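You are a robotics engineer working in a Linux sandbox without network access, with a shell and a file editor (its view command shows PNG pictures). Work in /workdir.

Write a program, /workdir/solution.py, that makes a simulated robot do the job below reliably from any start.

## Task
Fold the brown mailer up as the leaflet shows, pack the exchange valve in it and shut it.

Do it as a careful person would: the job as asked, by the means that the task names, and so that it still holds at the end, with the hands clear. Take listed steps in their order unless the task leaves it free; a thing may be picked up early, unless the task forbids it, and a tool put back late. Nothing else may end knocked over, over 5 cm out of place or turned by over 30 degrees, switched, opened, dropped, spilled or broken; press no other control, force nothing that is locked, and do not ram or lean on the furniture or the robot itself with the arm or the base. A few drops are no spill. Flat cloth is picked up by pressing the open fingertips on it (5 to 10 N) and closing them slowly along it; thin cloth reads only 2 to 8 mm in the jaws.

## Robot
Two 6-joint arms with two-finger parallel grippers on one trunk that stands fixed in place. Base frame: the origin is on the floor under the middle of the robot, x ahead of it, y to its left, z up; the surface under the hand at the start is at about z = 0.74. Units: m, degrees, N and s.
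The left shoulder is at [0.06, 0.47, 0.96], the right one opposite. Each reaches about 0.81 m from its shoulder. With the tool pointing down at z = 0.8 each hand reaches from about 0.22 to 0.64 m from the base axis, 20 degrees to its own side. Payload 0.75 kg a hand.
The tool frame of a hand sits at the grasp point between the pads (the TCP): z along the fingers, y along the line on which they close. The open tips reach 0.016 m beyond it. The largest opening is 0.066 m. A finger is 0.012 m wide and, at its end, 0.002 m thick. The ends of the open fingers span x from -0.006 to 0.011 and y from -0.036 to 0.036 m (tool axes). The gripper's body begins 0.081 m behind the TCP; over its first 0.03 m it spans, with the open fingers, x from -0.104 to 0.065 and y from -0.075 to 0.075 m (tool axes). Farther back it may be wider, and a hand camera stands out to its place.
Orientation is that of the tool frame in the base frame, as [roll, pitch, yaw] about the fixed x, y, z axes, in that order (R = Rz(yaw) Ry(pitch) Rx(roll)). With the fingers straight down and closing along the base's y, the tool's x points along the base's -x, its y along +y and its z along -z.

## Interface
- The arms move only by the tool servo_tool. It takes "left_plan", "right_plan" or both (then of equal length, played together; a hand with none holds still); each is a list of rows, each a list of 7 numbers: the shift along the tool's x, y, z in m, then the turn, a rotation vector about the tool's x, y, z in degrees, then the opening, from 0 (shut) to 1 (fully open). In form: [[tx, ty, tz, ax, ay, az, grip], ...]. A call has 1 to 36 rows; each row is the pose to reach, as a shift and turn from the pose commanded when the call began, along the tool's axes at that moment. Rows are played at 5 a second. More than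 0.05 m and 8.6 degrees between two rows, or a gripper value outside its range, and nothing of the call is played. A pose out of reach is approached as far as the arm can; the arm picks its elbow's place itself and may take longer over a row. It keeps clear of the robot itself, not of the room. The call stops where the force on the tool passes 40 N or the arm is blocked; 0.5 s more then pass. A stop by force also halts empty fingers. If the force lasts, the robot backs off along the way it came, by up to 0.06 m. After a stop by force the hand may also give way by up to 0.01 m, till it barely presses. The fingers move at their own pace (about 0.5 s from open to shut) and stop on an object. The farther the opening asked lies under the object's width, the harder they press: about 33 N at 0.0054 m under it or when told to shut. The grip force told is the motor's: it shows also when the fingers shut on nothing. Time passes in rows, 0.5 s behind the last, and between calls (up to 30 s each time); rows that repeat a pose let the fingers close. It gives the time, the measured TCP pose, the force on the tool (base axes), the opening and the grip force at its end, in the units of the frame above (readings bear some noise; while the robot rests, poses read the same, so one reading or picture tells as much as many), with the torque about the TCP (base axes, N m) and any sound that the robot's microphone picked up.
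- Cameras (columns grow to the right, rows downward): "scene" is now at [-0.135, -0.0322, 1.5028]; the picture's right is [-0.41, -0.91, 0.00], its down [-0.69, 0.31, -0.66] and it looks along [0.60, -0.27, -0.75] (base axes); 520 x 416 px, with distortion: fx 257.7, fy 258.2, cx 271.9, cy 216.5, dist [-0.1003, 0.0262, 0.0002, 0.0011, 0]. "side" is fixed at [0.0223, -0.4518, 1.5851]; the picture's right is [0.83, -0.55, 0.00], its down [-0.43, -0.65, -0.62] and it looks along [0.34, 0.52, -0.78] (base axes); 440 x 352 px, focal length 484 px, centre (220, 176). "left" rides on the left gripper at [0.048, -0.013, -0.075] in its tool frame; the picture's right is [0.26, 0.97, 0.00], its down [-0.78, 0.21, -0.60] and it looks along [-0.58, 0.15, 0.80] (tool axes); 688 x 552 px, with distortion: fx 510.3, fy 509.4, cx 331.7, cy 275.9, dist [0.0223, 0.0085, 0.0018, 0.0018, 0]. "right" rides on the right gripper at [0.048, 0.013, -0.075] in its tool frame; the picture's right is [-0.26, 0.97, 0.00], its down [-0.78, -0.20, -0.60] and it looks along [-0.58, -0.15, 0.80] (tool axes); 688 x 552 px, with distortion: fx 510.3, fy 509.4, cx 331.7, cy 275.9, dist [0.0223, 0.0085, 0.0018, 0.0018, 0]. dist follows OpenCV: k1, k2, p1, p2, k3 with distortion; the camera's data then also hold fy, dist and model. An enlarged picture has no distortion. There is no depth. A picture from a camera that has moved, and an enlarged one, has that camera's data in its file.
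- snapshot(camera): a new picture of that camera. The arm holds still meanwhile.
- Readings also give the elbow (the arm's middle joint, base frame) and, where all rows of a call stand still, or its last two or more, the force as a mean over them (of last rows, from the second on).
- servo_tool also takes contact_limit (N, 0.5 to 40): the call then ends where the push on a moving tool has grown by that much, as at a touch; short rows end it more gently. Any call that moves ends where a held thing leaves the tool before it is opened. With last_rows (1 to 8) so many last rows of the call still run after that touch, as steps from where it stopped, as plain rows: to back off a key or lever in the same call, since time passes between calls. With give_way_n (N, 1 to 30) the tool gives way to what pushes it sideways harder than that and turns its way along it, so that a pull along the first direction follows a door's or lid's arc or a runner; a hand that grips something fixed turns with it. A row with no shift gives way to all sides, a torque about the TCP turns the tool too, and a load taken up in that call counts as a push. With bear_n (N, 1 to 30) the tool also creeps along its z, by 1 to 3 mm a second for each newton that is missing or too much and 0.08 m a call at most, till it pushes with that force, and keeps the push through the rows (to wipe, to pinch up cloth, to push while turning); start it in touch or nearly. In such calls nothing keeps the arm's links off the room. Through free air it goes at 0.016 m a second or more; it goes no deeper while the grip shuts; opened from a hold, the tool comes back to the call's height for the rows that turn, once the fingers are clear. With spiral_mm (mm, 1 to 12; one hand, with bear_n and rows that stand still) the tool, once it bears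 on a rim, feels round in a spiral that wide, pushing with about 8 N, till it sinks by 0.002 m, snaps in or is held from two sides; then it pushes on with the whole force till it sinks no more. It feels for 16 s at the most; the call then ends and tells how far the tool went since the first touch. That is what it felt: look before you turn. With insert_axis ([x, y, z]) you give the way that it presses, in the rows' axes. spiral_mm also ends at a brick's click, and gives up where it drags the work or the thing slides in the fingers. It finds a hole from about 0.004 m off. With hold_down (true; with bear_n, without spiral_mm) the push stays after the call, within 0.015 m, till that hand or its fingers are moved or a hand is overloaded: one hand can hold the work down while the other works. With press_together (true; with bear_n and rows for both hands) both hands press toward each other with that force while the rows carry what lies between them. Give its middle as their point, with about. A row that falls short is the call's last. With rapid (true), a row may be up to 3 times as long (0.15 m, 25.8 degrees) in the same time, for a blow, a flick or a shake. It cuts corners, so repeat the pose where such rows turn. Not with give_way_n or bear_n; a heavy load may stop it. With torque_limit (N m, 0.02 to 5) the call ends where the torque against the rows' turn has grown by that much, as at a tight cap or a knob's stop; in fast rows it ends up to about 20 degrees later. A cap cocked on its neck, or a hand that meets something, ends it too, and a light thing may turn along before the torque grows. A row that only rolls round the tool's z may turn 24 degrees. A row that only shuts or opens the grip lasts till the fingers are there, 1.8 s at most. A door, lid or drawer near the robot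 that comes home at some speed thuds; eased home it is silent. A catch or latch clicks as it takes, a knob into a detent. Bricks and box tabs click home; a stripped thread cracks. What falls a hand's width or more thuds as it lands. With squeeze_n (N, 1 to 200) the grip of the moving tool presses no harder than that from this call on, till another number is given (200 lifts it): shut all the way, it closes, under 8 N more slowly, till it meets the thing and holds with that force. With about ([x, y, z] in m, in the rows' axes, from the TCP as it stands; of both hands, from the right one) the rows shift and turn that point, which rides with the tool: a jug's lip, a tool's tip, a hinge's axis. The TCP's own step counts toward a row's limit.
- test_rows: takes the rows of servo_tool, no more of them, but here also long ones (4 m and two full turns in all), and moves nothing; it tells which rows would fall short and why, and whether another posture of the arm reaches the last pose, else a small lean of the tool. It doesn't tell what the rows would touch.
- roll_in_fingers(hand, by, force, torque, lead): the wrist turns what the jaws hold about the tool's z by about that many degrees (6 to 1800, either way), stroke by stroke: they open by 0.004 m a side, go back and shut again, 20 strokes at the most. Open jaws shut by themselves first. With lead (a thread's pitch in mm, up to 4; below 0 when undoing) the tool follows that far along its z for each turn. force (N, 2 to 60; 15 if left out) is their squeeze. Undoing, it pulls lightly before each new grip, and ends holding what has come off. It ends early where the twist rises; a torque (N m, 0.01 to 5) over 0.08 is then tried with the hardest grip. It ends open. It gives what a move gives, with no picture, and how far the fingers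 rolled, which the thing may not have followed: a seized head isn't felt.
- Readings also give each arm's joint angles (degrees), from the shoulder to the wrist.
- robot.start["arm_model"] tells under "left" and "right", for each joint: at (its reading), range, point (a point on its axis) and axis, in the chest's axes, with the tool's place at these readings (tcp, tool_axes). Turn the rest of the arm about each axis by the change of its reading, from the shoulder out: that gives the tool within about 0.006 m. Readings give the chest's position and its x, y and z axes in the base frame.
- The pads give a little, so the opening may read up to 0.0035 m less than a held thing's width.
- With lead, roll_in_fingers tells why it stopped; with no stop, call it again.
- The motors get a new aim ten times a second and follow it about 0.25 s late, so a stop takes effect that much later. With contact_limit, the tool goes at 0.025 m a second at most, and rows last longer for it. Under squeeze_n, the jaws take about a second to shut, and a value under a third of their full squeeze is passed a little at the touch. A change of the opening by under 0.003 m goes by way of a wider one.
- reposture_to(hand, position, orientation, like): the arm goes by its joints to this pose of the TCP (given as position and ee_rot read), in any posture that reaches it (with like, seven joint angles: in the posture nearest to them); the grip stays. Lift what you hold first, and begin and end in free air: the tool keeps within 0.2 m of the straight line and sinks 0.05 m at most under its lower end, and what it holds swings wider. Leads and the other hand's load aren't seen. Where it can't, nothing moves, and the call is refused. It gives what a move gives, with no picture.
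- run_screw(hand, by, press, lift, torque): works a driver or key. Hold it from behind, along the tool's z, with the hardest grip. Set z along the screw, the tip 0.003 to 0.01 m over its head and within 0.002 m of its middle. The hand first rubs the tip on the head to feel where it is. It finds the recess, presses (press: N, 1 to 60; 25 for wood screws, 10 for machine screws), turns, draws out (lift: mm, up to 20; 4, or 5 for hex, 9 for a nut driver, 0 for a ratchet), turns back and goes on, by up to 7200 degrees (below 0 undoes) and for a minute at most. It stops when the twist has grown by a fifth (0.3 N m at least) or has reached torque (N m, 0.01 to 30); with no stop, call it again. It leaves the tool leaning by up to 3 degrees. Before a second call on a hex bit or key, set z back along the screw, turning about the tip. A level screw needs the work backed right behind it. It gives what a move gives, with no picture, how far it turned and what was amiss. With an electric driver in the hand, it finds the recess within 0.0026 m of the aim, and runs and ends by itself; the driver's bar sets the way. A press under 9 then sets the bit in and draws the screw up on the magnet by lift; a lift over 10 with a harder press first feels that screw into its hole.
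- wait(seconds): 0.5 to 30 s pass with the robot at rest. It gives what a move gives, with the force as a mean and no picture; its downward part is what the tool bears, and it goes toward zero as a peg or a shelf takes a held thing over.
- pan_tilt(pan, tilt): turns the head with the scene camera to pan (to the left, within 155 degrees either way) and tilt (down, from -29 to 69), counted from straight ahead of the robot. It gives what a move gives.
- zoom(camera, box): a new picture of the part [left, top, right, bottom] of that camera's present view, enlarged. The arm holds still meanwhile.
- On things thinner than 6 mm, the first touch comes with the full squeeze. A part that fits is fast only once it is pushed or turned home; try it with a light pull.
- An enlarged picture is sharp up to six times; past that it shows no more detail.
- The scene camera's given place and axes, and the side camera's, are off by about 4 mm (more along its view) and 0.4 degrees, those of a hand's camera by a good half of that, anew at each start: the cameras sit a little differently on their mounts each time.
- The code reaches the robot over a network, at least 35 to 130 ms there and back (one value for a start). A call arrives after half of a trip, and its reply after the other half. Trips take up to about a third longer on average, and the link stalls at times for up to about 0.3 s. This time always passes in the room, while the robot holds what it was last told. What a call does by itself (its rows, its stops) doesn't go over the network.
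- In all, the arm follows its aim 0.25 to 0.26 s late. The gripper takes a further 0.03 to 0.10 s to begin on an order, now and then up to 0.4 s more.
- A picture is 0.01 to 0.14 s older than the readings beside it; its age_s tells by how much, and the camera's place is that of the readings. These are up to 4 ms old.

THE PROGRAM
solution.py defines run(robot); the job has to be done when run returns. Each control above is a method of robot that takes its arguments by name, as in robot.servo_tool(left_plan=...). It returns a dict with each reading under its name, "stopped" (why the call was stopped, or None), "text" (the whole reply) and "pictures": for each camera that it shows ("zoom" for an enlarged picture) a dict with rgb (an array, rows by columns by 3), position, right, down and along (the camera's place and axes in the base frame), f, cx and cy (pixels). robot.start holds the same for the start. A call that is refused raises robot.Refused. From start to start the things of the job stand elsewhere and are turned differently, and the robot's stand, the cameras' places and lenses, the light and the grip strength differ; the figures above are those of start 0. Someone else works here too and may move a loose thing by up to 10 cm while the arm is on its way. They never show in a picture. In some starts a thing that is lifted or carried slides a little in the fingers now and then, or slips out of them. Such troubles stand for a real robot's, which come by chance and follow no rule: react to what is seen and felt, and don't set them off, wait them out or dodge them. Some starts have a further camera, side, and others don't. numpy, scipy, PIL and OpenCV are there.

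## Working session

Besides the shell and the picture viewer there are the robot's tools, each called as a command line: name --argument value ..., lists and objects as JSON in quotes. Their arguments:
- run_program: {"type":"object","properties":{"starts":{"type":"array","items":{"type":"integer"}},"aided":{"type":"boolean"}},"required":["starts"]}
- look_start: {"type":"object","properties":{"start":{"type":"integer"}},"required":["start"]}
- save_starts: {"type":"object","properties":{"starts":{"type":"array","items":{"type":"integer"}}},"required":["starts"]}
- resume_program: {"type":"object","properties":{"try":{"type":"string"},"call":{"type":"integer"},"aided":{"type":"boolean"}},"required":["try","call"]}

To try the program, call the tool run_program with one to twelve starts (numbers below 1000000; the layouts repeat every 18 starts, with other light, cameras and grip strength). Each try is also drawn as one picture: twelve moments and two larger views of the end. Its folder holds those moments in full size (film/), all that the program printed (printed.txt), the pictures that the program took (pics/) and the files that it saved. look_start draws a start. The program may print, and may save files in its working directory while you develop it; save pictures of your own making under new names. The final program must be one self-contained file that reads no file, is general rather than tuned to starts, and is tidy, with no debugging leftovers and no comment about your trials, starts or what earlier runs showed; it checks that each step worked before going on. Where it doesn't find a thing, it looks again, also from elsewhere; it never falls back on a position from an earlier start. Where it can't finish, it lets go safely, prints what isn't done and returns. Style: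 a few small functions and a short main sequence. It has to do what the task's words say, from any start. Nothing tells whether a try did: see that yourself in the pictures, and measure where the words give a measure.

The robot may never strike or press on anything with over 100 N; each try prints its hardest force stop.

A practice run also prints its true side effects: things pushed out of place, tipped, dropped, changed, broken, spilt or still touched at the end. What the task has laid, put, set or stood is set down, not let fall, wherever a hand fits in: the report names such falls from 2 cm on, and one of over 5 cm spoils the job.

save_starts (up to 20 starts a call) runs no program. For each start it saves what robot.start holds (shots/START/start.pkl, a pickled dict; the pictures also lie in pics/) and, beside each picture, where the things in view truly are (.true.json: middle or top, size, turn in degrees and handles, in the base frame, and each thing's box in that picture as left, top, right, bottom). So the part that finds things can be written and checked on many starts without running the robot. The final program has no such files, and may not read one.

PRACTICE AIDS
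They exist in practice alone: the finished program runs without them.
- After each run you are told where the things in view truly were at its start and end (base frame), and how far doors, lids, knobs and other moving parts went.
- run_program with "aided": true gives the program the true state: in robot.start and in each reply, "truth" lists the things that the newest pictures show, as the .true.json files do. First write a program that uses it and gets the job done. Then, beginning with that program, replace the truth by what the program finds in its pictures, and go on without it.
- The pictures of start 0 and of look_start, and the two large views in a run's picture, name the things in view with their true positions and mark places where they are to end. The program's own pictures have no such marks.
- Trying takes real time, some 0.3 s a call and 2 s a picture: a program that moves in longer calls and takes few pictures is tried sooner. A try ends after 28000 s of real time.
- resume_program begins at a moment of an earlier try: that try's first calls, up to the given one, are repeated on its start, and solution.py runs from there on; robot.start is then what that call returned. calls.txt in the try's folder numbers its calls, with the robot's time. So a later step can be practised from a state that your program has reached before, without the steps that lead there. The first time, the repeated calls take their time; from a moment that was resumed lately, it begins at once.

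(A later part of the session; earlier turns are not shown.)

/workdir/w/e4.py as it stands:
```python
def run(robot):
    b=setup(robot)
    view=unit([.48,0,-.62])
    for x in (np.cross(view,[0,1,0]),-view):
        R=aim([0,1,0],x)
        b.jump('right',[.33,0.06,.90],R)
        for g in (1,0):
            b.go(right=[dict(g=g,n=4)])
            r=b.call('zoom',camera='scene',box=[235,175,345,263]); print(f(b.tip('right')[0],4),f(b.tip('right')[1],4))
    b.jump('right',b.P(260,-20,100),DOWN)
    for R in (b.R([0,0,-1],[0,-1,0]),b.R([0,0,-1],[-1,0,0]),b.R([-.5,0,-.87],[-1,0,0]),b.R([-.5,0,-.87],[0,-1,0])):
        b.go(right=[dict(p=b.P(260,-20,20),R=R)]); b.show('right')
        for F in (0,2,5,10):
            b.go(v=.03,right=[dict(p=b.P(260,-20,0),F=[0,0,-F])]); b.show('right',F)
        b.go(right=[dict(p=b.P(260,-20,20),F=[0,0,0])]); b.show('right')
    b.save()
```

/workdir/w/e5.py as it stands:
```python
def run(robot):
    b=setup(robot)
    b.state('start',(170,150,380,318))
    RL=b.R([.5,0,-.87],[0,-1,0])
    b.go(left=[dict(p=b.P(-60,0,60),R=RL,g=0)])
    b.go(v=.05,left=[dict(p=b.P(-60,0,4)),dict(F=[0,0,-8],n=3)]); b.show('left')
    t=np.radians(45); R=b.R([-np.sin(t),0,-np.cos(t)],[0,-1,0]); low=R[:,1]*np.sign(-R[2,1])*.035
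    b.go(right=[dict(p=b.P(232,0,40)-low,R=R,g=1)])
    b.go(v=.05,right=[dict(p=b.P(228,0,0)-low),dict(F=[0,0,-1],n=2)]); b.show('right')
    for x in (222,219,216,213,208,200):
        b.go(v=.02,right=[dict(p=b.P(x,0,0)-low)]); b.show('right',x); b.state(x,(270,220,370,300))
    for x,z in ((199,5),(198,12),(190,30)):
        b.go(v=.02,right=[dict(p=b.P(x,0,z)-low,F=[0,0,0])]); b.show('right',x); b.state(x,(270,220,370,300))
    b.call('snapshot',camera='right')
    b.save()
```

```bash
cd /workdir; cat p/a_base.py
```

```text
"""Folds the roll-end mailer as its leaflet shows, packs the exchange valve and shuts the lid.

Lengths are in mm and angles in degrees. Most poses are given in the box frame: its origin is on the
table under the middle of the box's bottom, X points to the right, Y to the lid and Z up.
"""
import cv2
import numpy as np
from scipy.optimize import least_squares
from scipy.spatial import cKDTree
from scipy.spatial.transform import Rotation

TABLE = 740.0
LEFT, RIGHT = -1, 1
SIDES = (LEFT, RIGHT)
NAME = {LEFT: 'left', RIGHT: 'right'}


class Trouble(Exception):
    """A step did not go as it should."""


# ---------------------------------------------------------------- poses

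def vec(*values):
    return np.array(values, float)


def unit(v):
    return np.asarray(v, float) / np.linalg.norm(v)


def turn(rotvec):
    return Rotation.from_rotvec(rotvec, degrees=True).as_matrix()


def rotvec(R):
    return Rotation.from_matrix(R).as_rotvec(degrees=True)


def rx(a):
    return turn([a, 0, 0])


def ry(a):
    return turn([0, a, 0])


def rz(a):
    return turn([0, 0, a])


def pose(p=(0, 0, 0), R=np.eye(3)):
    T = np.eye(4)
    T[:3, :3], T[:3, 3] = R, p
    return T


def place(x, y, yaw):
    return pose((x, y, TABLE), rz(yaw))


def carry(T, points):
    return np.asarray(points, float) @ T[:3, :3].T + T[:3, 3]


def tool(side, out=0, back=0, spin=0):
    """Fingers down, closing along Y, camera outward; then spun, leaned outward and leaned back."""
    return rx(-back) @ ry(side * out) @ rz(side * spin) @ np.diag([side, -side, -1.0])


# ---------------------------------------------------------------- the mailer

CARD = 3.0
WALL = [(-95, 59), (95, 59), (95, 117), (-95, 117)]
NOTCH = [(10.6, 117), (9, 111), (5, 107.5), (0, 106.3), (-5, 107.5), (-9, 111), (-10.6, 117)]
EAR = [(95, 62.4), (146, 62.4), (149.8, 66), (149.8, 99.2), (124, 113.3), (95, 115.3)]
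INNER = [(163, 57), (219, 53.5), (219, 42.5), (222.3, 40.5), (222.3, 22), (219, 20)]
WING = [(87.2, 119.3), (94, 120), (100, 122.7), (106, 127), (112, 133), (124, 148.5), (136, 168),
        (136, 207.5), (87.2, 224.5)]
FLAP = [(82.5, 231.3), (82.5, 260), (81, 269), (76, 277), (69, 281.7), (60, 283)]


def panels():
    """name -> (parent, direction away from the crease, the crease's place on it, outline when flat)"""
    def rect(x0, x1, y0, y1):
        return np.array([(x0, y0), (x1, y0), (x1, y1), (x0, y1)], float)

    table = {
        'bottom': (None, (0, 0), 0, rect(-98.3, 98.3, -59, 59)),
        'front': ('bottom', (0, -1), 59, np.array(WALL[:3] + NOTCH + WALL[3:]) * (1, -1)),
        'back': ('bottom', (0, 1), 59, rect(-95, 95, 59, 117.2)),
        'lid': ('back', (0, 1), 117.2, rect(-87.2, 87.2, 117.2, 231.3)),
        'flap': ('lid', (0, 1), 231.3, np.vstack([FLAP, np.array(FLAP[::-1]) * (-1, 1)]))}
    for s in SIDES:
        for name, parent, at, outline in (
                ('front ear', 'front', 95, np.array(EAR) * (1, -1)),
                ('back ear', 'back', 95, np.array(EAR)),
                ('outer', 'bottom', 98.3, rect(98.3, 156.4, -60.5, 60.5)),
                ('top', ('outer', s), 156.4, rect(156.4, 163, -57, 57)),
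                ('inner', ('top', s), 163, np.vstack([INNER, np.array(INNER[::-1]) * (1, -1)])),
                ('wing', 'lid', 87.2, np.array(WING))):
            table[name, s] = (parent, (s, 0), at, outline * (s, 1))
    return table


PANELS = panels()


def folded(name, angles):
    """Takes a panel from the flat blank to where it is with the creases at these angles."""
    parent, away, at, _ = PANELS[name]
    if parent is None:
        return np.eye(4)
    R = turn(vec(away[1], -away[0], 0) * angles.get(name, 0))
    crease = vec(away[0] * at, away[1] * at, CARD / 2)
    return folded(parent, angles) @ pose(crease - R @ crease, R)


# ---------------------------------------------------------------- the arms

UPPER, ELBOW_SET, FOREARM, HAND, TIP, JAWS = 300.0, 60.0, 300.0, 215.6, 16.0, 66.0
FLANGE = ry(90)
SAG = vec(0, .17, .15, .8, .5, .5)          # degrees a joint hangs, per N m of weight
SOFT = vec(.53, .23, .215, 1, .7, 1.2)      # degrees a joint gives, per N m of load
STICK = vec(.25, .15, .42, .12, .12, .25)   # degrees a joint trails by its friction
STICK_LOAD = vec(0, .085, 0, 0, 0, 0)       # and per N m of weight
LOWEST, HIGHEST = vec(-175, -104, 2, -175, -105, -175), vec(175, 70, 178, 175, 126, 175)


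def shoulder(side):
    return vec(60, -470 * side, 960)


def chain(side, q):
    """The pose of the fingertips, and a point and the axis of each joint."""
    top = shoulder(side)
    R0 = rz(side * q[0])
    R1 = R0 @ ry(q[1])
    R2 = R1 @ ry(q[2] - 90)
    R3 = R2 @ rx(side * q[3])
    R4 = R3 @ ry(q[4])
    R = R4 @ rx(side * q[5]) @ FLANGE
    elbow = top + R1 @ (ELBOW_SET, 0, UPPER)
    wrist = elbow + FOREARM * R2[:, 0]
    axes = [side * R0[:, 2], R0[:, 1], R1[:, 1], side * R2[:, 0], R3[:, 1], side * R4[:, 0]]
    return pose(wrist + HAND * R[:, 2], R), np.array([top, top, elbow, wrist, wrist, wrist]), np.array(axes)


def joints_for(side, T):
    """The two sets of joint angles that put the fingertips at T: with the wrist bent as usual, and flipped."""
    d = T[:3, 3] - HAND * T[:3, 2] - shoulder(side)
    reach, upper = np.linalg.norm(d), np.hypot(ELBOW_SET, UPPER)
    if reach > upper + FOREARM:
        raise Trouble(f'a place is out of the {NAME[side]} arm\'s reach')
    bend = np.degrees(np.arctan2(ELBOW_SET, UPPER))
    q0 = np.degrees(np.arctan2(d[1], d[0]))
    q1 = 90 - bend - np.degrees(np.arctan2(d[2], np.hypot(d[0], d[1]))
                                + np.arccos((upper ** 2 + reach ** 2 - FOREARM ** 2) / (2 * upper * reach)))
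    q2 = 180 + bend - np.degrees(np.arccos((upper ** 2 + FOREARM ** 2 - reach ** 2) / (2 * upper * FOREARM)))
    a, b, c = Rotation.from_matrix((rz(q0) @ ry(q1 + q2 - 90)).T @ T[:3, :3] @ FLANGE.T).as_euler('XYX', True)
    return np.array([(side * q0, q1, q2, side * a, b, side * c),
                     (side * q0, q1, q2, side * (a - 180 * np.sign(a)), -b, side * (c - 180 * np.sign(c)))])


def nearest(postures, q):
    return postures[np.abs(postures - q).sum(1).argmin()]


class Arm:
    """One arm: how its readings differ from the truth, and what it was last told."""

    def __init__(self, side, reading):
        self.side, self.name = side, NAME[side]
        self.offset, self.shift, self.camera_shift = np.zeros(6), np.zeros(3), np.zeros(3)
        self.rest(reading)

    def rest(self, reading):
        """At the start and after a stop, the arm is told to be where it is."""
        self.play, self.force = np.zeros(6), np.zeros(3)
        self.q = self.read(reading)
        self.told = chain(self.side, self.q)[0]
        self.grip = min(JAWS, 1000 * reading[self.name + '_width'])

    def read(self, reading):
        rough = np.delete(reading[self.name + '_joint angles'], 2)
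        R = Rotation.from_euler('xyz', reading[self.name + '_ee_rot'], degrees=True).as_matrix()
        T = pose(1000 * vec(*reading[self.name + '_position']) + TIP * R[:, 2], R)
        fine = nearest(joints_for(self.side, T), rough)
        return (fine + rough) / 2 if np.abs(fine - rough).max() < 1 else rough

    def true_pose(self, q):
        return pose(self.shift) @ chain(self.side, q + self.offset)[0]

    def solve(self, T):
        return joints_for(self.side, pose(-self.shift) @ T) - self.offset

    def order(self):
        """The pose to ask for, so that the soft joints come to rest at self.q, pushing with self.force."""
        T, points, axes = chain(self.side, self.q)
        masses = ((1, .8, points[1:3].mean(0)), (2, .7, points[2:4].mean(0)),
                  (5, .85, points[3] + 75 * T[:3, 2] - 10 * T[:3, 0]))
        weight = sum(np.cross(axes, at - points)[:, 2] * -9.81e-3 * kg * (np.arange(6) <= last)
                     for last, kg, at in masses)
        load = np.cross(axes, T[:3, 3] - points) @ self.force / 1000
        lead = SOFT * load - SAG * weight + self.play * (STICK + STICK_LOAD * np.abs(weight))
        if np.any(self.q + lead < LOWEST) or np.any(self.q + lead > HIGHEST):
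            raise Trouble(f'a joint of the {self.name} arm would reach its end')
        self.told = chain(self.side, self.q + lead)[0]
        return self.told


def tcp(T):
    return (T[:3, 3] - TIP * T[:3, 2]) / 1000


class Cell:
    """The robot with both arms, and what is known of the mailer."""

    def __init__(self, robot):
        self.robot, self.reading = robot, robot.start
        self.arms = {s: Arm(s, robot.start) for s in SIDES}
        self.box, self.angles = place(0, 0, -90), {}

    def call(self, control, **arguments):
        reply = getattr(self.robot, control)(**arguments)
        if 'left_position' in reply:
            self.reading = reply
        return reply

    def tips(self, side):
        """Where the fingertips are, in the box frame."""
        arm = self.arms[side]
        return np.linalg.inv(self.box) @ arm.true_pose(arm.read(self.reading))

    def aim(self, side):
        """Where the fingertips were sent, in the box frame."""
        arm = self.arms[side]
        return np.linalg.inv(self.box) @ arm.true_pose(arm.q)

    def width(self, side):
        return 1000 * self.reading[NAME[side] + '_width']

    def jump(self, side, T, flip=False):
        """Goes by the joints, through free air, to a pose in the base frame; flip bends the wrist the other way."""
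        arm = self.arms[side]
        q = arm.solve(T)[int(flip)]
        arm.play, arm.q, arm.force = np.sign(q - arm.read(self.reading)), q, np.zeros(3)
        T = arm.order()
        self.call('reposture_to', hand=arm.name, position=tcp(T).tolist(), like=np.insert(q, 2, 0).tolist(),
                  orientation=Rotation.from_matrix(T[:3, :3]).as_euler('xyz', True).tolist())

    def steps(self, side, way, speed):
        """Cuts a list of waypoints into rows of (pose, opening, force), all in the box frame."""
        arm, rows = self.arms[side], []
        T, grip, force = self.aim(side), arm.grip, self.box[:3, :3].T @ arm.force
        for point in way:
            goal = point['T'] if 'T' in point else pose(point.get('p', T[:3, 3]), point.get('R', T[:3, :3]))
            shift = goal[:3, 3] + point.get('by', 0) - T[:3, 3]
            spin = rotvec(T[:3, :3].T @ goal[:3, :3])
            opening, push = point.get('grip', grip) - grip, np.subtract(point.get('force', force), force)
            count = max(point.get('rows', 1), int(np.ceil(max(
                np.linalg.norm(shift) * 5 / point.get('speed', speed) + np.linalg.norm(push) / 10,
                np.linalg.norm(spin) / 6.5 + np.linalg.norm(push) / 20))))
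            rows += [(pose(T[:3, 3] + shift * k, T[:3, :3] @ turn(spin * k)), grip + opening * k, force + push * k)
                     for k in np.arange(1, count + 1) / count]
            T, grip, force = rows[-1]
        return rows

    def move(self, ways, speed=150, **options):
        """Moves the hands along their waypoints: dicts of T or p and R, by, grip, force, rows and speed."""
        rows = {s: self.steps(s, way, speed) for s, way in ways.items()}
        count = max(map(len, rows.values()))
        for first in range(0, count, 36):
            plans = {}
            for s, own in rows.items():
                arm = self.arms[s]
                start, plan = arm.told, []
                for T, arm.grip, force in (own + own[-1:] * count)[first:min(first + 36, count)]:
                    q = nearest(arm.solve(self.box @ T), arm.q)
                    arm.play = np.clip(arm.play + (q - arm.q) / .08, -1, 1)
                    arm.q, arm.force = q, self.box[:3, :3] @ force
                    goal = arm.order()
                    plan.append([*(start[:3, :3].T @ (tcp(goal) - tcp(start))),
                                 *rotvec(start[:3, :3].T @ goal[:3, :3]), np.clip(arm.grip / JAWS, 0, 1)])
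                plans[arm.name + '_plan'] = np.round(plan, 6).tolist()
            stopped = self.call('servo_tool', **plans, **options)['stopped']
            if stopped:
                for s in rows:
                    self.arms[s].rest(self.reading)
                raise Trouble(f'a move was stopped ({stopped})')
```

```bash
cd /workdir; cat p/c_steps.py; cat p/dev.py; cat p/e4.py; cat mk; ls p w runs
```

```text
# ---------------------------------------------------------------- moves

FREE = dict(force=(0, 0, 0), rows=2)


def corner(R, grip=0, toward=(0, 0, -1)):
    """From the middle of the fingertips to the lowest inner corner of the finger that lies that way."""
    y = R[:, 1] * np.sign(R[:, 1] @ toward + 1e-9)
    return y * grip / 2 + R[:, 0] * (2.5 + 6 * np.clip(-10 * R[2, 0], -1, 1))


def rest_place(side):
    return vec(side * 290, -15, 200)


def enter(c, side, R, flip=False):
    """Takes up an orientation out at the side, where the hand has room to swing."""
    c.jump(side, c.box @ pose(rest_place(side), R), flip)


def park(c, *sides):
    c.move({s: [dict(p=rest_place(s))] for s in sides}, speed=190)


def press(c, spots, force):
    """Puts shut fingertips on the card and presses; spots gives (x, y, orientation) for each hand."""
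    ways = {}
    for s, (x, y, R) in spots.items():
        enter(c, s, R)
        p = vec(x, y, CARD + 2 * abs(R[2, 1])) - corner(R)
        ways[s] = [dict(p=p + (s * 40, 0, 120), grip=0), dict(p=p + (0, 0, 10)), dict(p=p, speed=30),
                   dict(force=(0, 0, -force), rows=3)]
    c.move(ways)


def let_go(c, *sides):
    c.move({s: [FREE, dict(by=vec(0, 0, 10), speed=50), dict(by=vec(s * 40, 0, 110)), dict(p=rest_place(s), speed=190)]
            for s in sides})


def slide(c, goal, forces):
    """Both hands move on as they are, and take the blank along."""
    step = np.linalg.inv(c.box) @ goal
    ways = {}
    for s in SIDES:
        T = step @ c.aim(s)
        rub = -.4 * forces[s][2] * unit(T[:3, 3] - c.aim(s)[:3, 3])
        ways[s] = [dict(force=forces[s] + rub, rows=3), dict(T=T, rows=20), dict(force=forces[s], rows=2)]
    c.move(ways, speed=190)
    c.box = goal


def drag(c, goal):
    """Slides the blank over the table with a fingertip on each outer side wall."""
    press(c, {s: (s * 128, 0, tool(s, 25)) for s in SIDES}, 6)
    slide(c, goal, {s: (0, 0, -6) for s in SIDES})
    let_go(c, *SIDES)


def pry(c, side, panel, spot, inward, R, push, upto):
    """Lifts a flat panel by friction: a fingertip pushes on its cut edge and swings up round the crease.

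    The other hand is pressing the blank down and takes up most of the push.
    """
    inward, spot = unit(inward), vec(*spot, 0)
    off = corner(R, 40, -inward)
    start = spot - 5 * inward - off
    c.move({side: [dict(p=start + (0, 0, 110), R=R, grip=40), dict(p=start + (0, 0, 8)),
                   dict(p=start, speed=20), dict(force=(0, 0, -5), rows=2)]})
    table = vec(0, 0, c.tips(side)[2, 3] + off[2])
    c.table = table[2]
    hold = c.box[:3, :3].T @ c.arms[-side].force
    c.move({side: [dict(p=start + table, force=4 * inward - (0, 0, 5), rows=2), dict(p=spot + table - off, rows=3),
                   dict(force=push * inward - (0, 0, 5), rows=4)],
            -side: [dict(rows=5), dict(force=hold - .6 * push * inward, rows=4)]})
    tell(c,'push %.1f'%table[2],SIDES)
    _, away, at, outline = PANELS[panel]
    peak = 2 * np.ptp(outline @ away[::-1]) / (spot[:2] @ away - at)
    way = [dict(force=push * inward, rows=2)]
    for a in range(3, upto + 1, 3):
        T = folded(panel, {**c.angles, panel: a})
        lift = peak * np.interp(a, (0, 15, 25, 45), (.3, 1, 1, .55))
        way.append(dict(p=carry(T, spot) + table - off, force=T[:3, :3] @ (push * inward + (0, 0, lift))))
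    c.move({side: way}); tell(c,'pried',SIDES)
    c.move({-side: [dict(force=hold, rows=2)], side: [FREE]})


def scoop(side, lean, back=0):
    """Closing along X with the camera to the back, leaned so that the outer finger is a ramp."""
    return ry(side * lean) @ tool(side, 0, back, 90)


def wing_grasp(back, wing, depth=111):
    T = folded(('wing', LEFT), {'back': back, ('wing', LEFT): wing})
    return T @ pose((-depth, 190, CARD / 2), rx(-90) @ tool(LEFT, 78))


def raise_wing(c):
    press(c, {RIGHT: (-5, 185, tool(RIGHT, 35, -15, 0))}, 15)
    enter(c, LEFT, scoop(LEFT, 35), flip=True)
    pry(c, LEFT, ('wing', LEFT), (-136, 188), (1, 0, 0), scoop(LEFT, 35), 13, 39)
    c.call('wait', seconds=2)
    c.move({LEFT: [FREE, dict(by=vec(-25, 0, 0)), dict(by=vec(-30, 0, 100)), dict(p=rest_place(LEFT))]})
    let_go(c, RIGHT)


def fold_back(c):
    press(c, {RIGHT: (-30, -12, tool(RIGHT, 25, -3, 15))}, 15)
    T = wing_grasp(0, 36)
    R = T[:3, :3]
    under = vec(-112, 190, 1) - corner(R, 30)
    enter(c, LEFT, R, flip=True)
    c.move({LEFT: [dict(p=under + (-45, 0, 70), grip=30), dict(p=under + (-40, 0, 8)), dict(p=under + (-35, 0, 0), speed=30),
                   dict(p=under, speed=50), dict(T=T, grip=0, rows=5), dict(rows=2)]})
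    tell(c,'pinch',SIDES)

    def at(a, lift, down):
        return dict(T=wing_grasp(a, np.interp(a, (10, 45, 90, 145), (36, 3, 0, -18))), force=rx(a) @ (0, -down, lift))

    c.move({LEFT: [at(a, np.interp(a, (0, 15, 25, 45), (.5, 3, 3, 1.6)), -1) for a in range(3, 82, 3)]}); tell(c,'80',SIDES)
    slide(c, place(420, 0, -90), {LEFT: (0, -1.5, 0), RIGHT: (0, 0, -6)}); tell(c,'slid',SIDES)
    c.move({LEFT: [at(81, 1.5, 4)]})
    let_go(c, RIGHT)
    c.move({LEFT: [at(a, 1.5, np.interp(a, (95, 152), (5, 2))) for a in range(84, 153, 4)]}); tell(c,'over',[LEFT])
    c.call('wait', seconds=8)
    c.move({LEFT: [at(a, 0, 3) for a in range(148, 87, -6)] + [at(85, 0, 0), dict(grip=40, rows=3), dict(by=vec(-70, 0, 0))]}); tell(c,'off',[LEFT])
    park(c, LEFT)


def tipped(angle):
    """The blank tipped up about its back crease."""
    R = rx(-angle)
    return pose((0, 59, 0) - R @ (0, 59, 0), R)


def raise_front(c):
    hold = wing_grasp(c.angles['back'], 0)
    enter(c, LEFT, hold[:3, :3], flip=True)
    c.move({LEFT: [dict(p=hold[:3, 3] - (70, 0, 0), grip=45), dict(T=hold, speed=80), dict(grip=0, rows=6), dict(rows=2)]
            + [dict(T=tipped(a) @ hold) for a in range(3, 31, 3)]}); tell(c,'tipped',[LEFT])

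    def at(tip, a, down=0):
        T = tipped(tip) @ folded('front', {'front': a}) @ pose((40, -84, CARD / 2), rx(90) @ tool(RIGHT))
        return dict(T=T, force=(0, 0, -down))

    T = at(27, 0)['T']
    enter(c, RIGHT, T[:3, :3])
    before = T[:3, 3] - 55 * T[:3, 2]
    c.move({RIGHT: [dict(p=before + (120, 0, 70), grip=JAWS), dict(p=before + (0, 0, 15)), dict(T=T, speed=80), dict(grip=0, rows=6), dict(rows=2)]})
    tell(c,'both',SIDES); peek(c)
    c.move({LEFT: [dict(grip=45, rows=3), dict(by=vec(-70, 0, 0)), dict(p=rest_place(LEFT))]})
    trace(c,{RIGHT: [at(np.interp(a, (0, 55), (27, 0)), a, min(3, a / 5)) for a in range(3, 109, 3)]},9)
    c.call('wait', seconds=2)
    c.move({RIGHT: [at(0, a, 1) for a in range(100, 59, -5)] + [dict(grip=25, force=(0, 0, 0), rows=3), dict(by=vec(0, -22, 40)),
                    dict(by=vec(60, 0, 80)), dict(p=rest_place(RIGHT))]})


def fold_front(c):
    press(c, {RIGHT: (105, 18, tool(RIGHT, 38, 0))}, 12)
    R = tool(LEFT, 10, -20)
    enter(c, LEFT, R)

    def at(a, push=0):
        T = folded('front', {'front': a})
        return dict(p=carry(T, (50, -104, 0)) - corner(R, 25, (0, -1, 0)), force=T[:3, 2] * push)

    first = at(30)['p']
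    c.move({LEFT: [dict(p=(-120, -130, 150), grip=25), dict(p=first + (0, 0, 60))]})


def fold_ears(c, s):
    press(c, {-s: (-s * 128, 0, tool(-s, 25))}, 15)
    for wall, y, R, upto in (('back', 92, tool(s, 58), 140), ('front', -90, tool(s, 20, 0, 45), 150)):
        ear = (wall + ' ear', s)

        def at(a, push=0):
            T = folded(ear, {**c.angles, ear: a})
            swing = np.interp(a, (30, 140), (0, -35 * s * (wall == 'back')))
            return dict(p=carry(T, (s * 134, y, -6)), R=rz(swing) @ R, force=T[:3, 2] * push)

        enter(c, s, R)
        first = at(-15)['p']
        c.move({s: [dict(p=first + (s * 60, 0, 70 if wall == 'back' else 110), grip=0), dict(p=first + (s * 25, 0, 15)),
                    dict(p=first)] + [at(a, 1.5) for a in range(0, upto + 1, 10)]}, speed=100)
        tell(c,wall,[s]); c.call('wait', seconds=6)
        c.move({s: [at(a) for a in range(upto - 15, 59, -15)] + [dict(by=vec(s * 50, 0, 60)), dict(p=rest_place(s))]})
    let_go(c, -s)


def fold_side(c, s):
    press(c, {-s: (-s * 18, -20, tool(-s, 30, 0, 70))}, 20)
    inner, top, outer = ('inner', s), ('top', s), ('outer', s)

    def hand(lean):
        return ry(s * lean) @ tool(s, 0, np.interp(lean, (5, 45), (12, 0)), 90)

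    enter(c, s, hand(45), flip=True)
    pry(c, s, inner, (s * 219, 0), (-s, 0, 0), hand(45), 13, 48)
    c.move({s: [FREE, dict(by=vec(s * 45, 0, 5))]})
    tell(c,'free')

    def at(o, m, r, lean, push=0):
        T = folded(inner, {outer: o, top: m / 2, inner: m / 2})
        p, R = carry(T, (s * (163 + r), -30, 0)), hand(lean)
        grip = 0 if o < 90 else min(JAWS, (100 - s * p[0]) / np.cos(np.radians(lean)), 1.6 * (m - 30))
        return dict(p=p - corner(R, grip, (-s, 0, 0)), R=R, grip=grip, force=T[:3, 2] * push)

    way = [dict(p=(s * 235, -30, 8), grip=0, R=hand(50)), dict(p=(s * 208, -30, 7), speed=40)]
    way += [at(o, 30, np.interp(o, (0, 45), (48, 40)), 50, 1.5) for o in range(6, 91, 6)]
    c.move({s: way}); tell(c,'outer up',[s])
    for part in (range(40,91,10),range(100,141,10),range(150,181,5)):
        c.move({s: [at(90, m, 40, np.interp(m, (30, 70, 90, 135, 170), (50, 40, 28, 15, 4))) for m in part]}); tell(c,'roll',[s]); peek(c)
    c.move({s: [dict(grip=0), dict(rows=3)]}); tell(c,'pinch',[s])
    c.move({s: [dict(grip=35), dict(by=vec(0, 0, 90)), dict(p=rest_place(s), R=hand(25))]})
    let_go(c, -s)


def over_valve(where, height):
    """The right hand's pose for gripping the valve's middle; where is the valve's pose in the box frame."""
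    yaw = (np.degrees(np.arctan2(where[1, 0], where[0, 0])) + 90) % 180 - 90
    return pose((where[0, 3], where[1, 3], height), rz(yaw) @ tool(RIGHT))


def set_valve_aside(c):
    here, there = np.linalg.inv(c.box) @ c.valve, np.linalg.inv(c.box) @ place(580, -275, -90)
    c.jump(RIGHT, c.box @ over_valve(here, 130))
    c.move({RIGHT: [dict(grip=JAWS), dict(T=over_valve(here, 12), speed=100), dict(rows=2), dict(grip=0), dict(rows=3)]}); tell(c,'grip',[RIGHT])
    c.move({RIGHT: [dict(T=over_valve(here, 28), force=(0, 0, 3), speed=50), dict(T=over_valve(there, 28)),
                    dict(T=over_valve(there, 12), force=(0, 0, 0), speed=30), dict(rows=2)]}); tell(c,'set',[RIGHT])
    c.move({RIGHT: [dict(grip=JAWS, rows=4), dict(by=vec(0, 0, 130))]})
    c.jump(RIGHT, c.box @ pose(rest_place(RIGHT), tool(RIGHT, 25)))


# ---- dev only
def f(v,n=0):
    v=np.round(np.array(v,float),n); return (v.astype(int) if n==0 else v).tolist()
TN={'front':'front wall','back':'back wall','lid':'lid','flap':'tuck flap'}
for s_ in SIDES:
    for k_,n_ in (('front ear','front ear'),('back ear','back ear'),('outer','outer wall'),('top','wall top'),('inner','inner wall'),('wing','lid wing')): TN[k_,s_]=NAME[s_]+' '+n_
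SHORT={k:(k if isinstance(k,str) else NAME[k[1]][0].upper()+''.join(w[0] for w in k[0].split())) for k in TN}
_call=Cell.call
def call_(self,control,**a):
    r=_call(self,control,**a); self.n=getattr(self,'n',0)+1
    if 'truth' in r:
        self.truth={**getattr(self,'truth',{}),**{t['name'].replace('brown mailer ',''):t for t in r['truth']}}; self.seen={t['name'].replace('brown mailer ','') for t in r['truth']}
    for l in r.get('text','').split('\n'):
        if l.startswith('sound') or 'short' in l or 'click' in l: print('   [%s]'%l[:150])
    STATES[self.n]=pickle.dumps(({s:vars(a) for s,a in self.arms.items()},{k:v for k,v in vars(self).items() if k not in('robot','reading','arms')}))
    STATES[self.n,'r']={k:v for k,v in r.items() if k not in('pictures','truth','text')}
    pickle.dump(STATES,open('states.pkl','wb'))
    return r
Cell.call=call_
import pickle,base64
STATES={}
def restore(robot):
    c=Cell(robot); arms,rest=pickle.loads(base64.b64decode(RESUME))
    for s in SIDES: vars(c.arms[s]).update(arms[s])
    vars(c).update(rest); return c
def true_state(c):
    t=c.truth; m=t['brown mailer']; yaw=m['yaw']
    if 'left outer wall' in c.seen and 'right outer wall' in c.seen:
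        d=np.subtract(t['right outer wall']['centre'],t['left outer wall']['centre']); y=np.degrees(np.arctan2(d[1],d[0]))
        if abs(y-yaw)<1.5: yaw=y
    return (1000*m['centre'][0],1000*m['centre'][1],yaw),{k:t[n]['now'] for k,n in TN.items() if n in t}
def tell(c,tag='',hands=()):
    p,a=true_state(c); m=c.truth['brown mailer']
    s='%d %s box %s%s %s'%(c.n,tag,f(p,1),' tilt%s z%s'%(m['tilt'],m['centre'][2]) if m['tilt'] else '',' '.join('%s%s%d'%(SHORT[k],'=' if TN[k] in c.seen else '~',round(v)) for k,v in a.items() if abs(v)>1.5))
    for h in hands: s+=' |%s err%s F%s w%.1f'%(NAME[h][0],f(c.tips(h)[:3,3]-c.aim(h)[:3,3]),f(c.box[:3,:3].T@c.reading[NAME[h]+'_force']),c.width(h))
    print(s)
def peek(c,box=(165,120,375,288)):
    c.call('zoom',camera='scene',box=list(box))
def look(c,tag='',**need):
    peek(c); p,c.angles=true_state(c); c.box=place(*p); tell(c,tag)
    v=c.truth['exchange valve']; c.valve=place(1000*v['centre'][0],1000*v['centre'][1],v['yaw'])
    for k,a in c.angles.items():
        if a<need.get(SHORT[k],-99): raise SystemExit('failed '+SHORT[k])
def setup(robot):
    if robot.start['time_s']>1: return restore(robot)
    c=Cell(robot)
    c.arms[LEFT].offset=vec(1.71,0.28,-0.08,-6.26,-3.85,-1.5); c.arms[LEFT].shift=vec(-14.01,-5.67,2.06)
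    c.arms[RIGHT].offset=vec(0.3,0.24,-0.29,-0.82,0.33,-1.06); c.arms[RIGHT].shift=vec(.62,.66,.66)
    for s in SIDES: c.jump(s,place(340,0,-90)@pose((s*250,0,170),tool(s,25)))
    c.call('pan_tilt',pan=0,tilt=52)
    look(c,'start')
    return c
def trace(c,ways,every=2,speed=150,hands=None):
    rows={s:c.steps(s,w,speed) for s,w in ways.items()}; n=max(map(len,rows.values()))
    for i in range(0,n,every):
        c.move({s:[dict(T=T,grip=g,force=F,speed=1e4) for T,g,F in (r+r[-1:]*n)[i:min(n,i+every)]] for s,r in rows.items()})
        tell(c,'r%d'%(i+every),hands or list(ways))
def run(robot):
    c=setup(robot)
    set_valve_aside(c); look(c,'aside')
    drag(c,place(320,0,-90)); look(c,'dragged')
    raise_wing(c); look(c,'wing',Lw=8)
    fold_back(c); look(c,'back',back=70)
    pry_front(c); look(c,'pried',front=5)
    fold_front(c); look(c,'front',front=70)
    for s in SIDES: fold_ears(c,s); look(c,'ears')
    for s in SIDES: fold_side(c,s); look(c,'side')
#!/bin/bash
# mk file.py [run call]
cd /workdir; cat p/a_base.py $(ls p/b_*.py 2>/dev/null) p/dev.py p/c_steps.py "$1" > solution.py
if [ -n "$2" ]; then python -c "
import pickle,base64,glob
d=glob.glob('runs/%03d_*'%int('$2'))[0]; print('RESUME=',base64.b64encode(pickle.load(open(d+'/states.pkl','rb'))[$3]))" >> solution.py; fi
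python -m py_compile solution.py
p:
a_base.py
c_steps.py
dev.py
e1.py
e2.py
e3.py
e4.py
e5.py

runs:
002_start5
003_start5
004_start16
005_start4
006_start4
006_start9
007_start11
007_start4
008_start4
009_start4
010_start4
011_start4
012_start4
013_start4
014_start4
015_start4
016_start4
017_start4
018_start4
019_start4
020_start4
021_start4
022_start4
023_start4
024_start4
025_start4
026_start4
027_start4
028_start4
029_start4
030_start4
031_start4
032_start4

w:
a.png
b.png
c4.py
cal1.py
cal2.py
clear.py
dry.py
e1.py
e2.py
e3.py
e4.py
e5.py
e6.py
e7.py
e8.py
e9.py
fit.py
fr.py
fr2.py
leaf.png
lib.py
lib2.py
m1.py
m2.py
scenes0.png
scenes1.png
scenes2.png
st.py
t.py
t2.py
top.py
vis.py
z.py
```

```bash
cd /workdir; cat w/dry.py w/clear.py w/z.py w/st.py; cat p/e5.py; cat runs/031_start4/printed.txt; tail -30 runs/031_start4/calls.txt | cut -c1-150; ls runs/031_start4 runs/031_start4/pics
```

```text
# dry run: joints, slab, table, hand-hand
import sys,pickle,inspect; sys.path.insert(0,'/workdir/w')
import clear
src=''.join(open(f).read() for f in ['/workdir/p/a_base.py','/workdir/p/c_steps.py']+sys.argv[1:2]); exec(src)
st=pickle.load(open('/workdir/shots/4/start.pkl','rb')); LOG={}
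class Rob:
    start=st
    def __getattr__(s,n): return lambda **k:{'stopped':None}
Cell.tips=Cell.aim
_o=Arm.order
def order(a):
    fn=[f.function for f in inspect.stack(0) if f.filename=='<string>']; step=fn[fn.index('run')-1]; c=C
    L=LOG.setdefault((step,a.side,'F' if a.q[4]<0 else 'N'),dict(q=[],step=0,slab=999,tab=999,hh=999)); L['q'].append(a.q)
    if 'jump' not in fn: L['step']=max(L['step'],abs(a.q-a.prev).max())
    a.prev=a.q
    G=lambda b:{k:carry(chain(b.side,b.q)[0],v[::7]) for k,v in clear.gripper(b.side,b.grip).items()}
    g=G(a); W=np.vstack(list(g.values())); L['slab']=min(L['slab'],np.hypot(np.maximum(W[:,0]-176,0),np.maximum(W[:,2]-835,0)).min())
    Pb=carry(np.linalg.inv(c.box),W)
    for n in ('lid','flap',('wing',1),('wing',-1)):
        if c.angles.get('back',0)>50:
            d=clear.pdist(Pb,n,{'back':88})
            if d<L.get('lid',99): L['lid']=d; L['lw']=np.round(c.aim(a.side)[:3,3]).astype(int).tolist()
    L['tab']=min(L['tab'],min(v[:,2].min() for k,v in g.items() if k not in('tip','fing'))-740)
    o=G(c.arms[-a.side]); O=np.vstack(list(o.values())); d,i=cKDTree(W).query(O); j=d.argmin()
    if d[j]<L['hh']:
        nm=lambda g,i:np.concatenate([[k]*len(v) for k,v in g.items()])[i]
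        L['hh']=d[j]; L['who']='%s-%s at %s'%(nm(g,i[j]),nm(o,j),np.round(c.aim(a.side)[:3,3]).astype(int).tolist())
    return _o(a)
Arm.order=order
def setup(r):
    global C; C=Cell(r); C.box=place(320,20,-85); C.valve=place(491,-175,6); return C
def look(c,tag='',**k): c.angles.update({"lid":{"back":56},"front":{"front":88},"back":{"back":84}}.get(tag,{}))
trace=lambda c,w,*a,**k:c.move(w)
tell=peek=lambda *a:None
try: run(Rob())
except Trouble as e: print('TROUBLE',e)
for k,L in LOG.items():
    q=np.array(L['q']); print(*k,'q1max %d'%q[:,1].max(),'q3 %d..%d q4 %d..%d q5 %d..%d'%tuple(np.c_[q.min(0),q.max(0)][3:].ravel()),'q2max %d step %d slab %d table %d hands %d'%(q[:,2].max(),L['step'],L['slab'],L['tab'],L['hh']),L['who'] if L['hh']<30 else '','LID %d %s'%(L['lid'],L['lw']) if L.get('lid',99)<12 else '')
import sys; sys.path.insert(0,'/workdir/p')
from a_base import *
def blk(x0,x1,y0,y1,d0,d1,s=5):
    g=np.stack(np.meshgrid(*[np.linspace(a,b,max(2,int(abs(b-a)/s)+1)) for a,b in((x0,x1),(y0,y1),(-d0,-d1))]),-1).reshape(-1,3); return g
def gripper(side,g):
    fing=np.vstack([blk(max(-28,-3.5-.36*d),min(28,8.5+.29*d),s*(g/2+min(7,.105*d)),s*(g/2+min(28,2+.4*d)),d,d,4) for d in range(30,91,4) for s in(1,-1)])
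    tip=np.vstack([blk(-3.5-.36*d,8.5+.29*d,s*(g/2+.105*d),s*(g/2+2+.4*d),d,d,3) for d in range(0,30,3) for s in(1,-1)])
    return dict(tip=tip,fing=fing,rail=blk(-18,29,-75,75,90,116),cam=blk(29,62,13*side-11,13*side+11,87,107),mount=blk(-115,-38,-21,21,110,155),wrist=blk(-38,25,-26,26,116,235,8))
def cloud(side,T,g,box):
    P={k:carry(T,v) for k,v in gripper(side,g).items()}
    q=joints_for(side,box@T)[0]; pts=carry(np.linalg.inv(box),chain(side,q)[1])
    ax=np.linspace(pts[2],pts[3],30); P['arm']=np.vstack([ax+d*25*e for e in np.eye(3) for d in(1,-1)])
    return P,q
def pdist(P,name,ang):
    L=carry(np.linalg.inv(folded(name,ang)),P); o=PANELS[name][3]; a=o; b=np.roll(o,-1,0); p=L[:,None,:2]
    t=np.clip(((p-a)*(b-a)).sum(-1)/((b-a)**2).sum(-1),0,1); d=np.linalg.norm(p-a-t[...,None]*(b-a),axis=-1).min(1)
    ins=(((a[:,1]>p[...,1])!=(b[:,1]>p[...,1]))&(p[...,0]<(b[:,0]-a[:,0])*(p[...,1]-a[:,1])/(b[:,1]-a[:,1]+1e-9)+a[:,0])).sum(1)%2
    return np.hypot(np.where(ins,0,d),np.maximum(abs(L[:,2]-1.5)-1.5,0)).min()
def report(tag,ang,hands,box=place(375,20,-90),lim=14,leaf=None,quiet=False):
    out=[]; C={}; qs=''
    for s,(T,g) in hands.items():
        try: C[s],q=cloud(s,T,g,box)
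        except Trouble: out.append('%s UNREACHABLE'%NAME[s]); continue
        qs+=' q%s%s'%(NAME[s][0],np.round(q).astype(int).tolist())
        for k,P in C[s].items():
            W=carry(box,P); D={}
            if k not in('tip',): D['table']=P[:,2].min()
            D['slab']=np.hypot(np.maximum(W[:,0]-176,0),np.maximum(W[:,2]-835,0)).min()
            if leaf: D['leaf']=((leaf-W[:,0])*.94+(W[:,2]-740)*.34).min()
            if k!='tip':
                for n in PANELS:
                    if abs(folded(n,ang)-np.eye(4)).max()>.01: D[n if isinstance(n,str) else NAME[n[1]][0].upper()+n[0]]=pdist(P,n,ang)
            out+=['%s.%s-%s %d'%(NAME[s][0],k,n,d) for n,d in D.items() if d<(lim if k!='fing' else min(lim,6))]
    if len(C)==2:
        t={k:cKDTree(v) for k,v in C[RIGHT].items()}
        d=min((t[b].query(P)[0].min(),a,b) for a,P in C[LEFT].items() for b in t)
        if d[0]<45: out.append('HANDS %d %s-%s'%d)
    print(tag,'' if quiet else qs,'|',', '.join(out))
# z.py run [idx...] : contact sheet of zoom pictures of a run (negative idx from the end)
import sys,glob,cv2,numpy as np
d=glob.glob('/workdir/runs/%03d_*'%int(sys.argv[1]))[0]; F=sorted(glob.glob(d+'/pics/*.png')); F=[x for x in F if '/000_' not in x]
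print(len(F),'pics'); F=[F[int(i)] for i in sys.argv[2:]] or F[-6:]
n=len(F); cols=1 if n==1 else 2 if n<=4 else 3; w=min(800,1290//cols); h=w*4//5
S=np.zeros((h*((n+cols-1)//cols),w*cols,3),np.uint8)
for i,x in enumerate(F):
    im=cv2.resize(cv2.imread(x),(w,h),interpolation=cv2.INTER_AREA); cv2.putText(im,x.split('/')[-1][:-4],(4,14),0,.5,(0,0,255),1); S[i//cols*h:i//cols*h+h,i%cols*w:i%cols*w+w]=im
cv2.imwrite('/workdir/w/a.png',S)
import sys,pickle,glob,numpy as np
S=pickle.load(open(glob.glob('/workdir/runs/%03d_*'%int(sys.argv[1]))[0]+'/states.pkl','rb'))
for n in map(int,sys.argv[2:]):
    r=S[n,'r']; print(n,{k:v for k,v in r.items() if any(x in k for x in('force','angles','stopped','torque')) and 'finger' not in k})
def run(robot):
    c=setup(robot); peek(c); tell(c,'',SIDES)
    c.call('snapshot',camera='side')
4 start box [320.0, 21.0, -83.5] 
6 grip box [320.0, 21.0, -83.5]  |r err[1, 0, 0] F[1, 0, 4] w34.8
7 set box [320.0, 21.0, -83.5]  |r err[2, -2, 0] F[0, -1, 5] w34.8
10 aside box [320.0, 21.0, -83.5] 
16 dragged box [321.0, 3.0, -89.8] 
21 push 1.4 box [321.0, 3.0, -89.8]  |l err[-1, 0, 0] F[-13, -3, 8] w40.8 |r err[0, 0, 0] F[14, -7, 21] w0.0
22 pried box [321.0, 4.0, -89.8] Lw=36 |l err[-1, 1, -1] F[-8, 2, 1] w40.4 |r err[0, 0, -1] F[14, -7, 20] w0.0
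27 wing box [323.0, 5.0, -89.8] Lw=13
31 pinch box [323.0, 5.0, -89.6] Lw=35 |l err[0, -2, -2] F[-1, -4, 2] w1.8 |r err[0, 0, -1] F[4, 0, 18] w0.0
32 80 box [324.0, 6.0, -89.3] back=77 lid=5 |l err[1, 1, 0] F[2, 5, -4] w1.8 |r err[0, 0, -1] F[4, -2, 17] w0.0
33 slid box [404.0, 8.0, -93.4] back=72 lid=9 Lw=4 |l err[0, -2, -2] F[-1, -5, 2] w1.8 |r err[-5, -8, -1] F[5, -6, 10] w0.0
36 over box [412.0, -1.0, -94.0] back=139 lid=15 Lbe=-4 Lw=-13 |l err[0, 3, 7] F[-2, -1, 9] w1.9
38 off box [412.0, 4.0, -97.0] back=83 Lw=2 |l err[1, 2, 1] F[0, 4, -2] w39.9
40 back box [412.0, 4.0, -97.0] back~83 Lw=2
45 push 3.3 box [415.0, 4.0, -96.5] back=81 Lw=2 |l err[2, 3, 0] F[0, -11, 2] w41.3 |r err[-13, -26, 0] F[0, 0, 21] w0.0
46 pried box [417.0, 4.0, -96.5] back=80 Lw=2 |l err[-21, 10, -22] F[1, -1, -17] w39.9 |r err[-14, -26, 0] F[-1, 1, 22] w0.0
50 pried box [417.0, 4.0, -96.5] back~80 Lw=2
failed front
21 52.8 s servo_tool
22 56.3 s servo_tool
23 57.3 s servo_tool
24 59.9 s wait
25 63.6 s servo_tool
26 67.4 s servo_tool
27 67.5 s zoom
28 68.6 s reposture_to
29 73.0 s servo_tool
30 75.8 s reposture_to
31 81.5 s servo_tool
32 87.5 s servo_tool
33 93.2 s servo_tool
34 93.9 s servo_tool
35 97.5 s servo_tool
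36 101.8 s servo_tool
37 110.3 s wait
38 115.1 s servo_tool
39 116.7 s servo_tool
40 116.8 s zoom
41 118.1 s reposture_to
42 122.5 s servo_tool
43 125.7 s reposture_to
44 129.9 s servo_tool
45 132.5 s servo_tool
46 135.8 s servo_tool
47 137.1 s servo_tool
48 140.5 s servo_tool
49 144.1 s servo_tool
50 144.2 s zoom
runs/031_start4:
calls.txt
film
film.png
pics
printed.txt
solution.py
states.pkl

runs/031_start4/pics:
000_left.json
000_left.png
000_right.json
000_right.png
000_scene.json
000_scene.png
000_side.json
000_side.png
005_zoom.json
005_zoom.png
013_zoom.json
013_zoom.png
021_zoom.json
021_zoom.png
036_zoom.json
036_zoom.png
056_zoom.json
056_zoom.png
069_zoom.json
069_zoom.png
```

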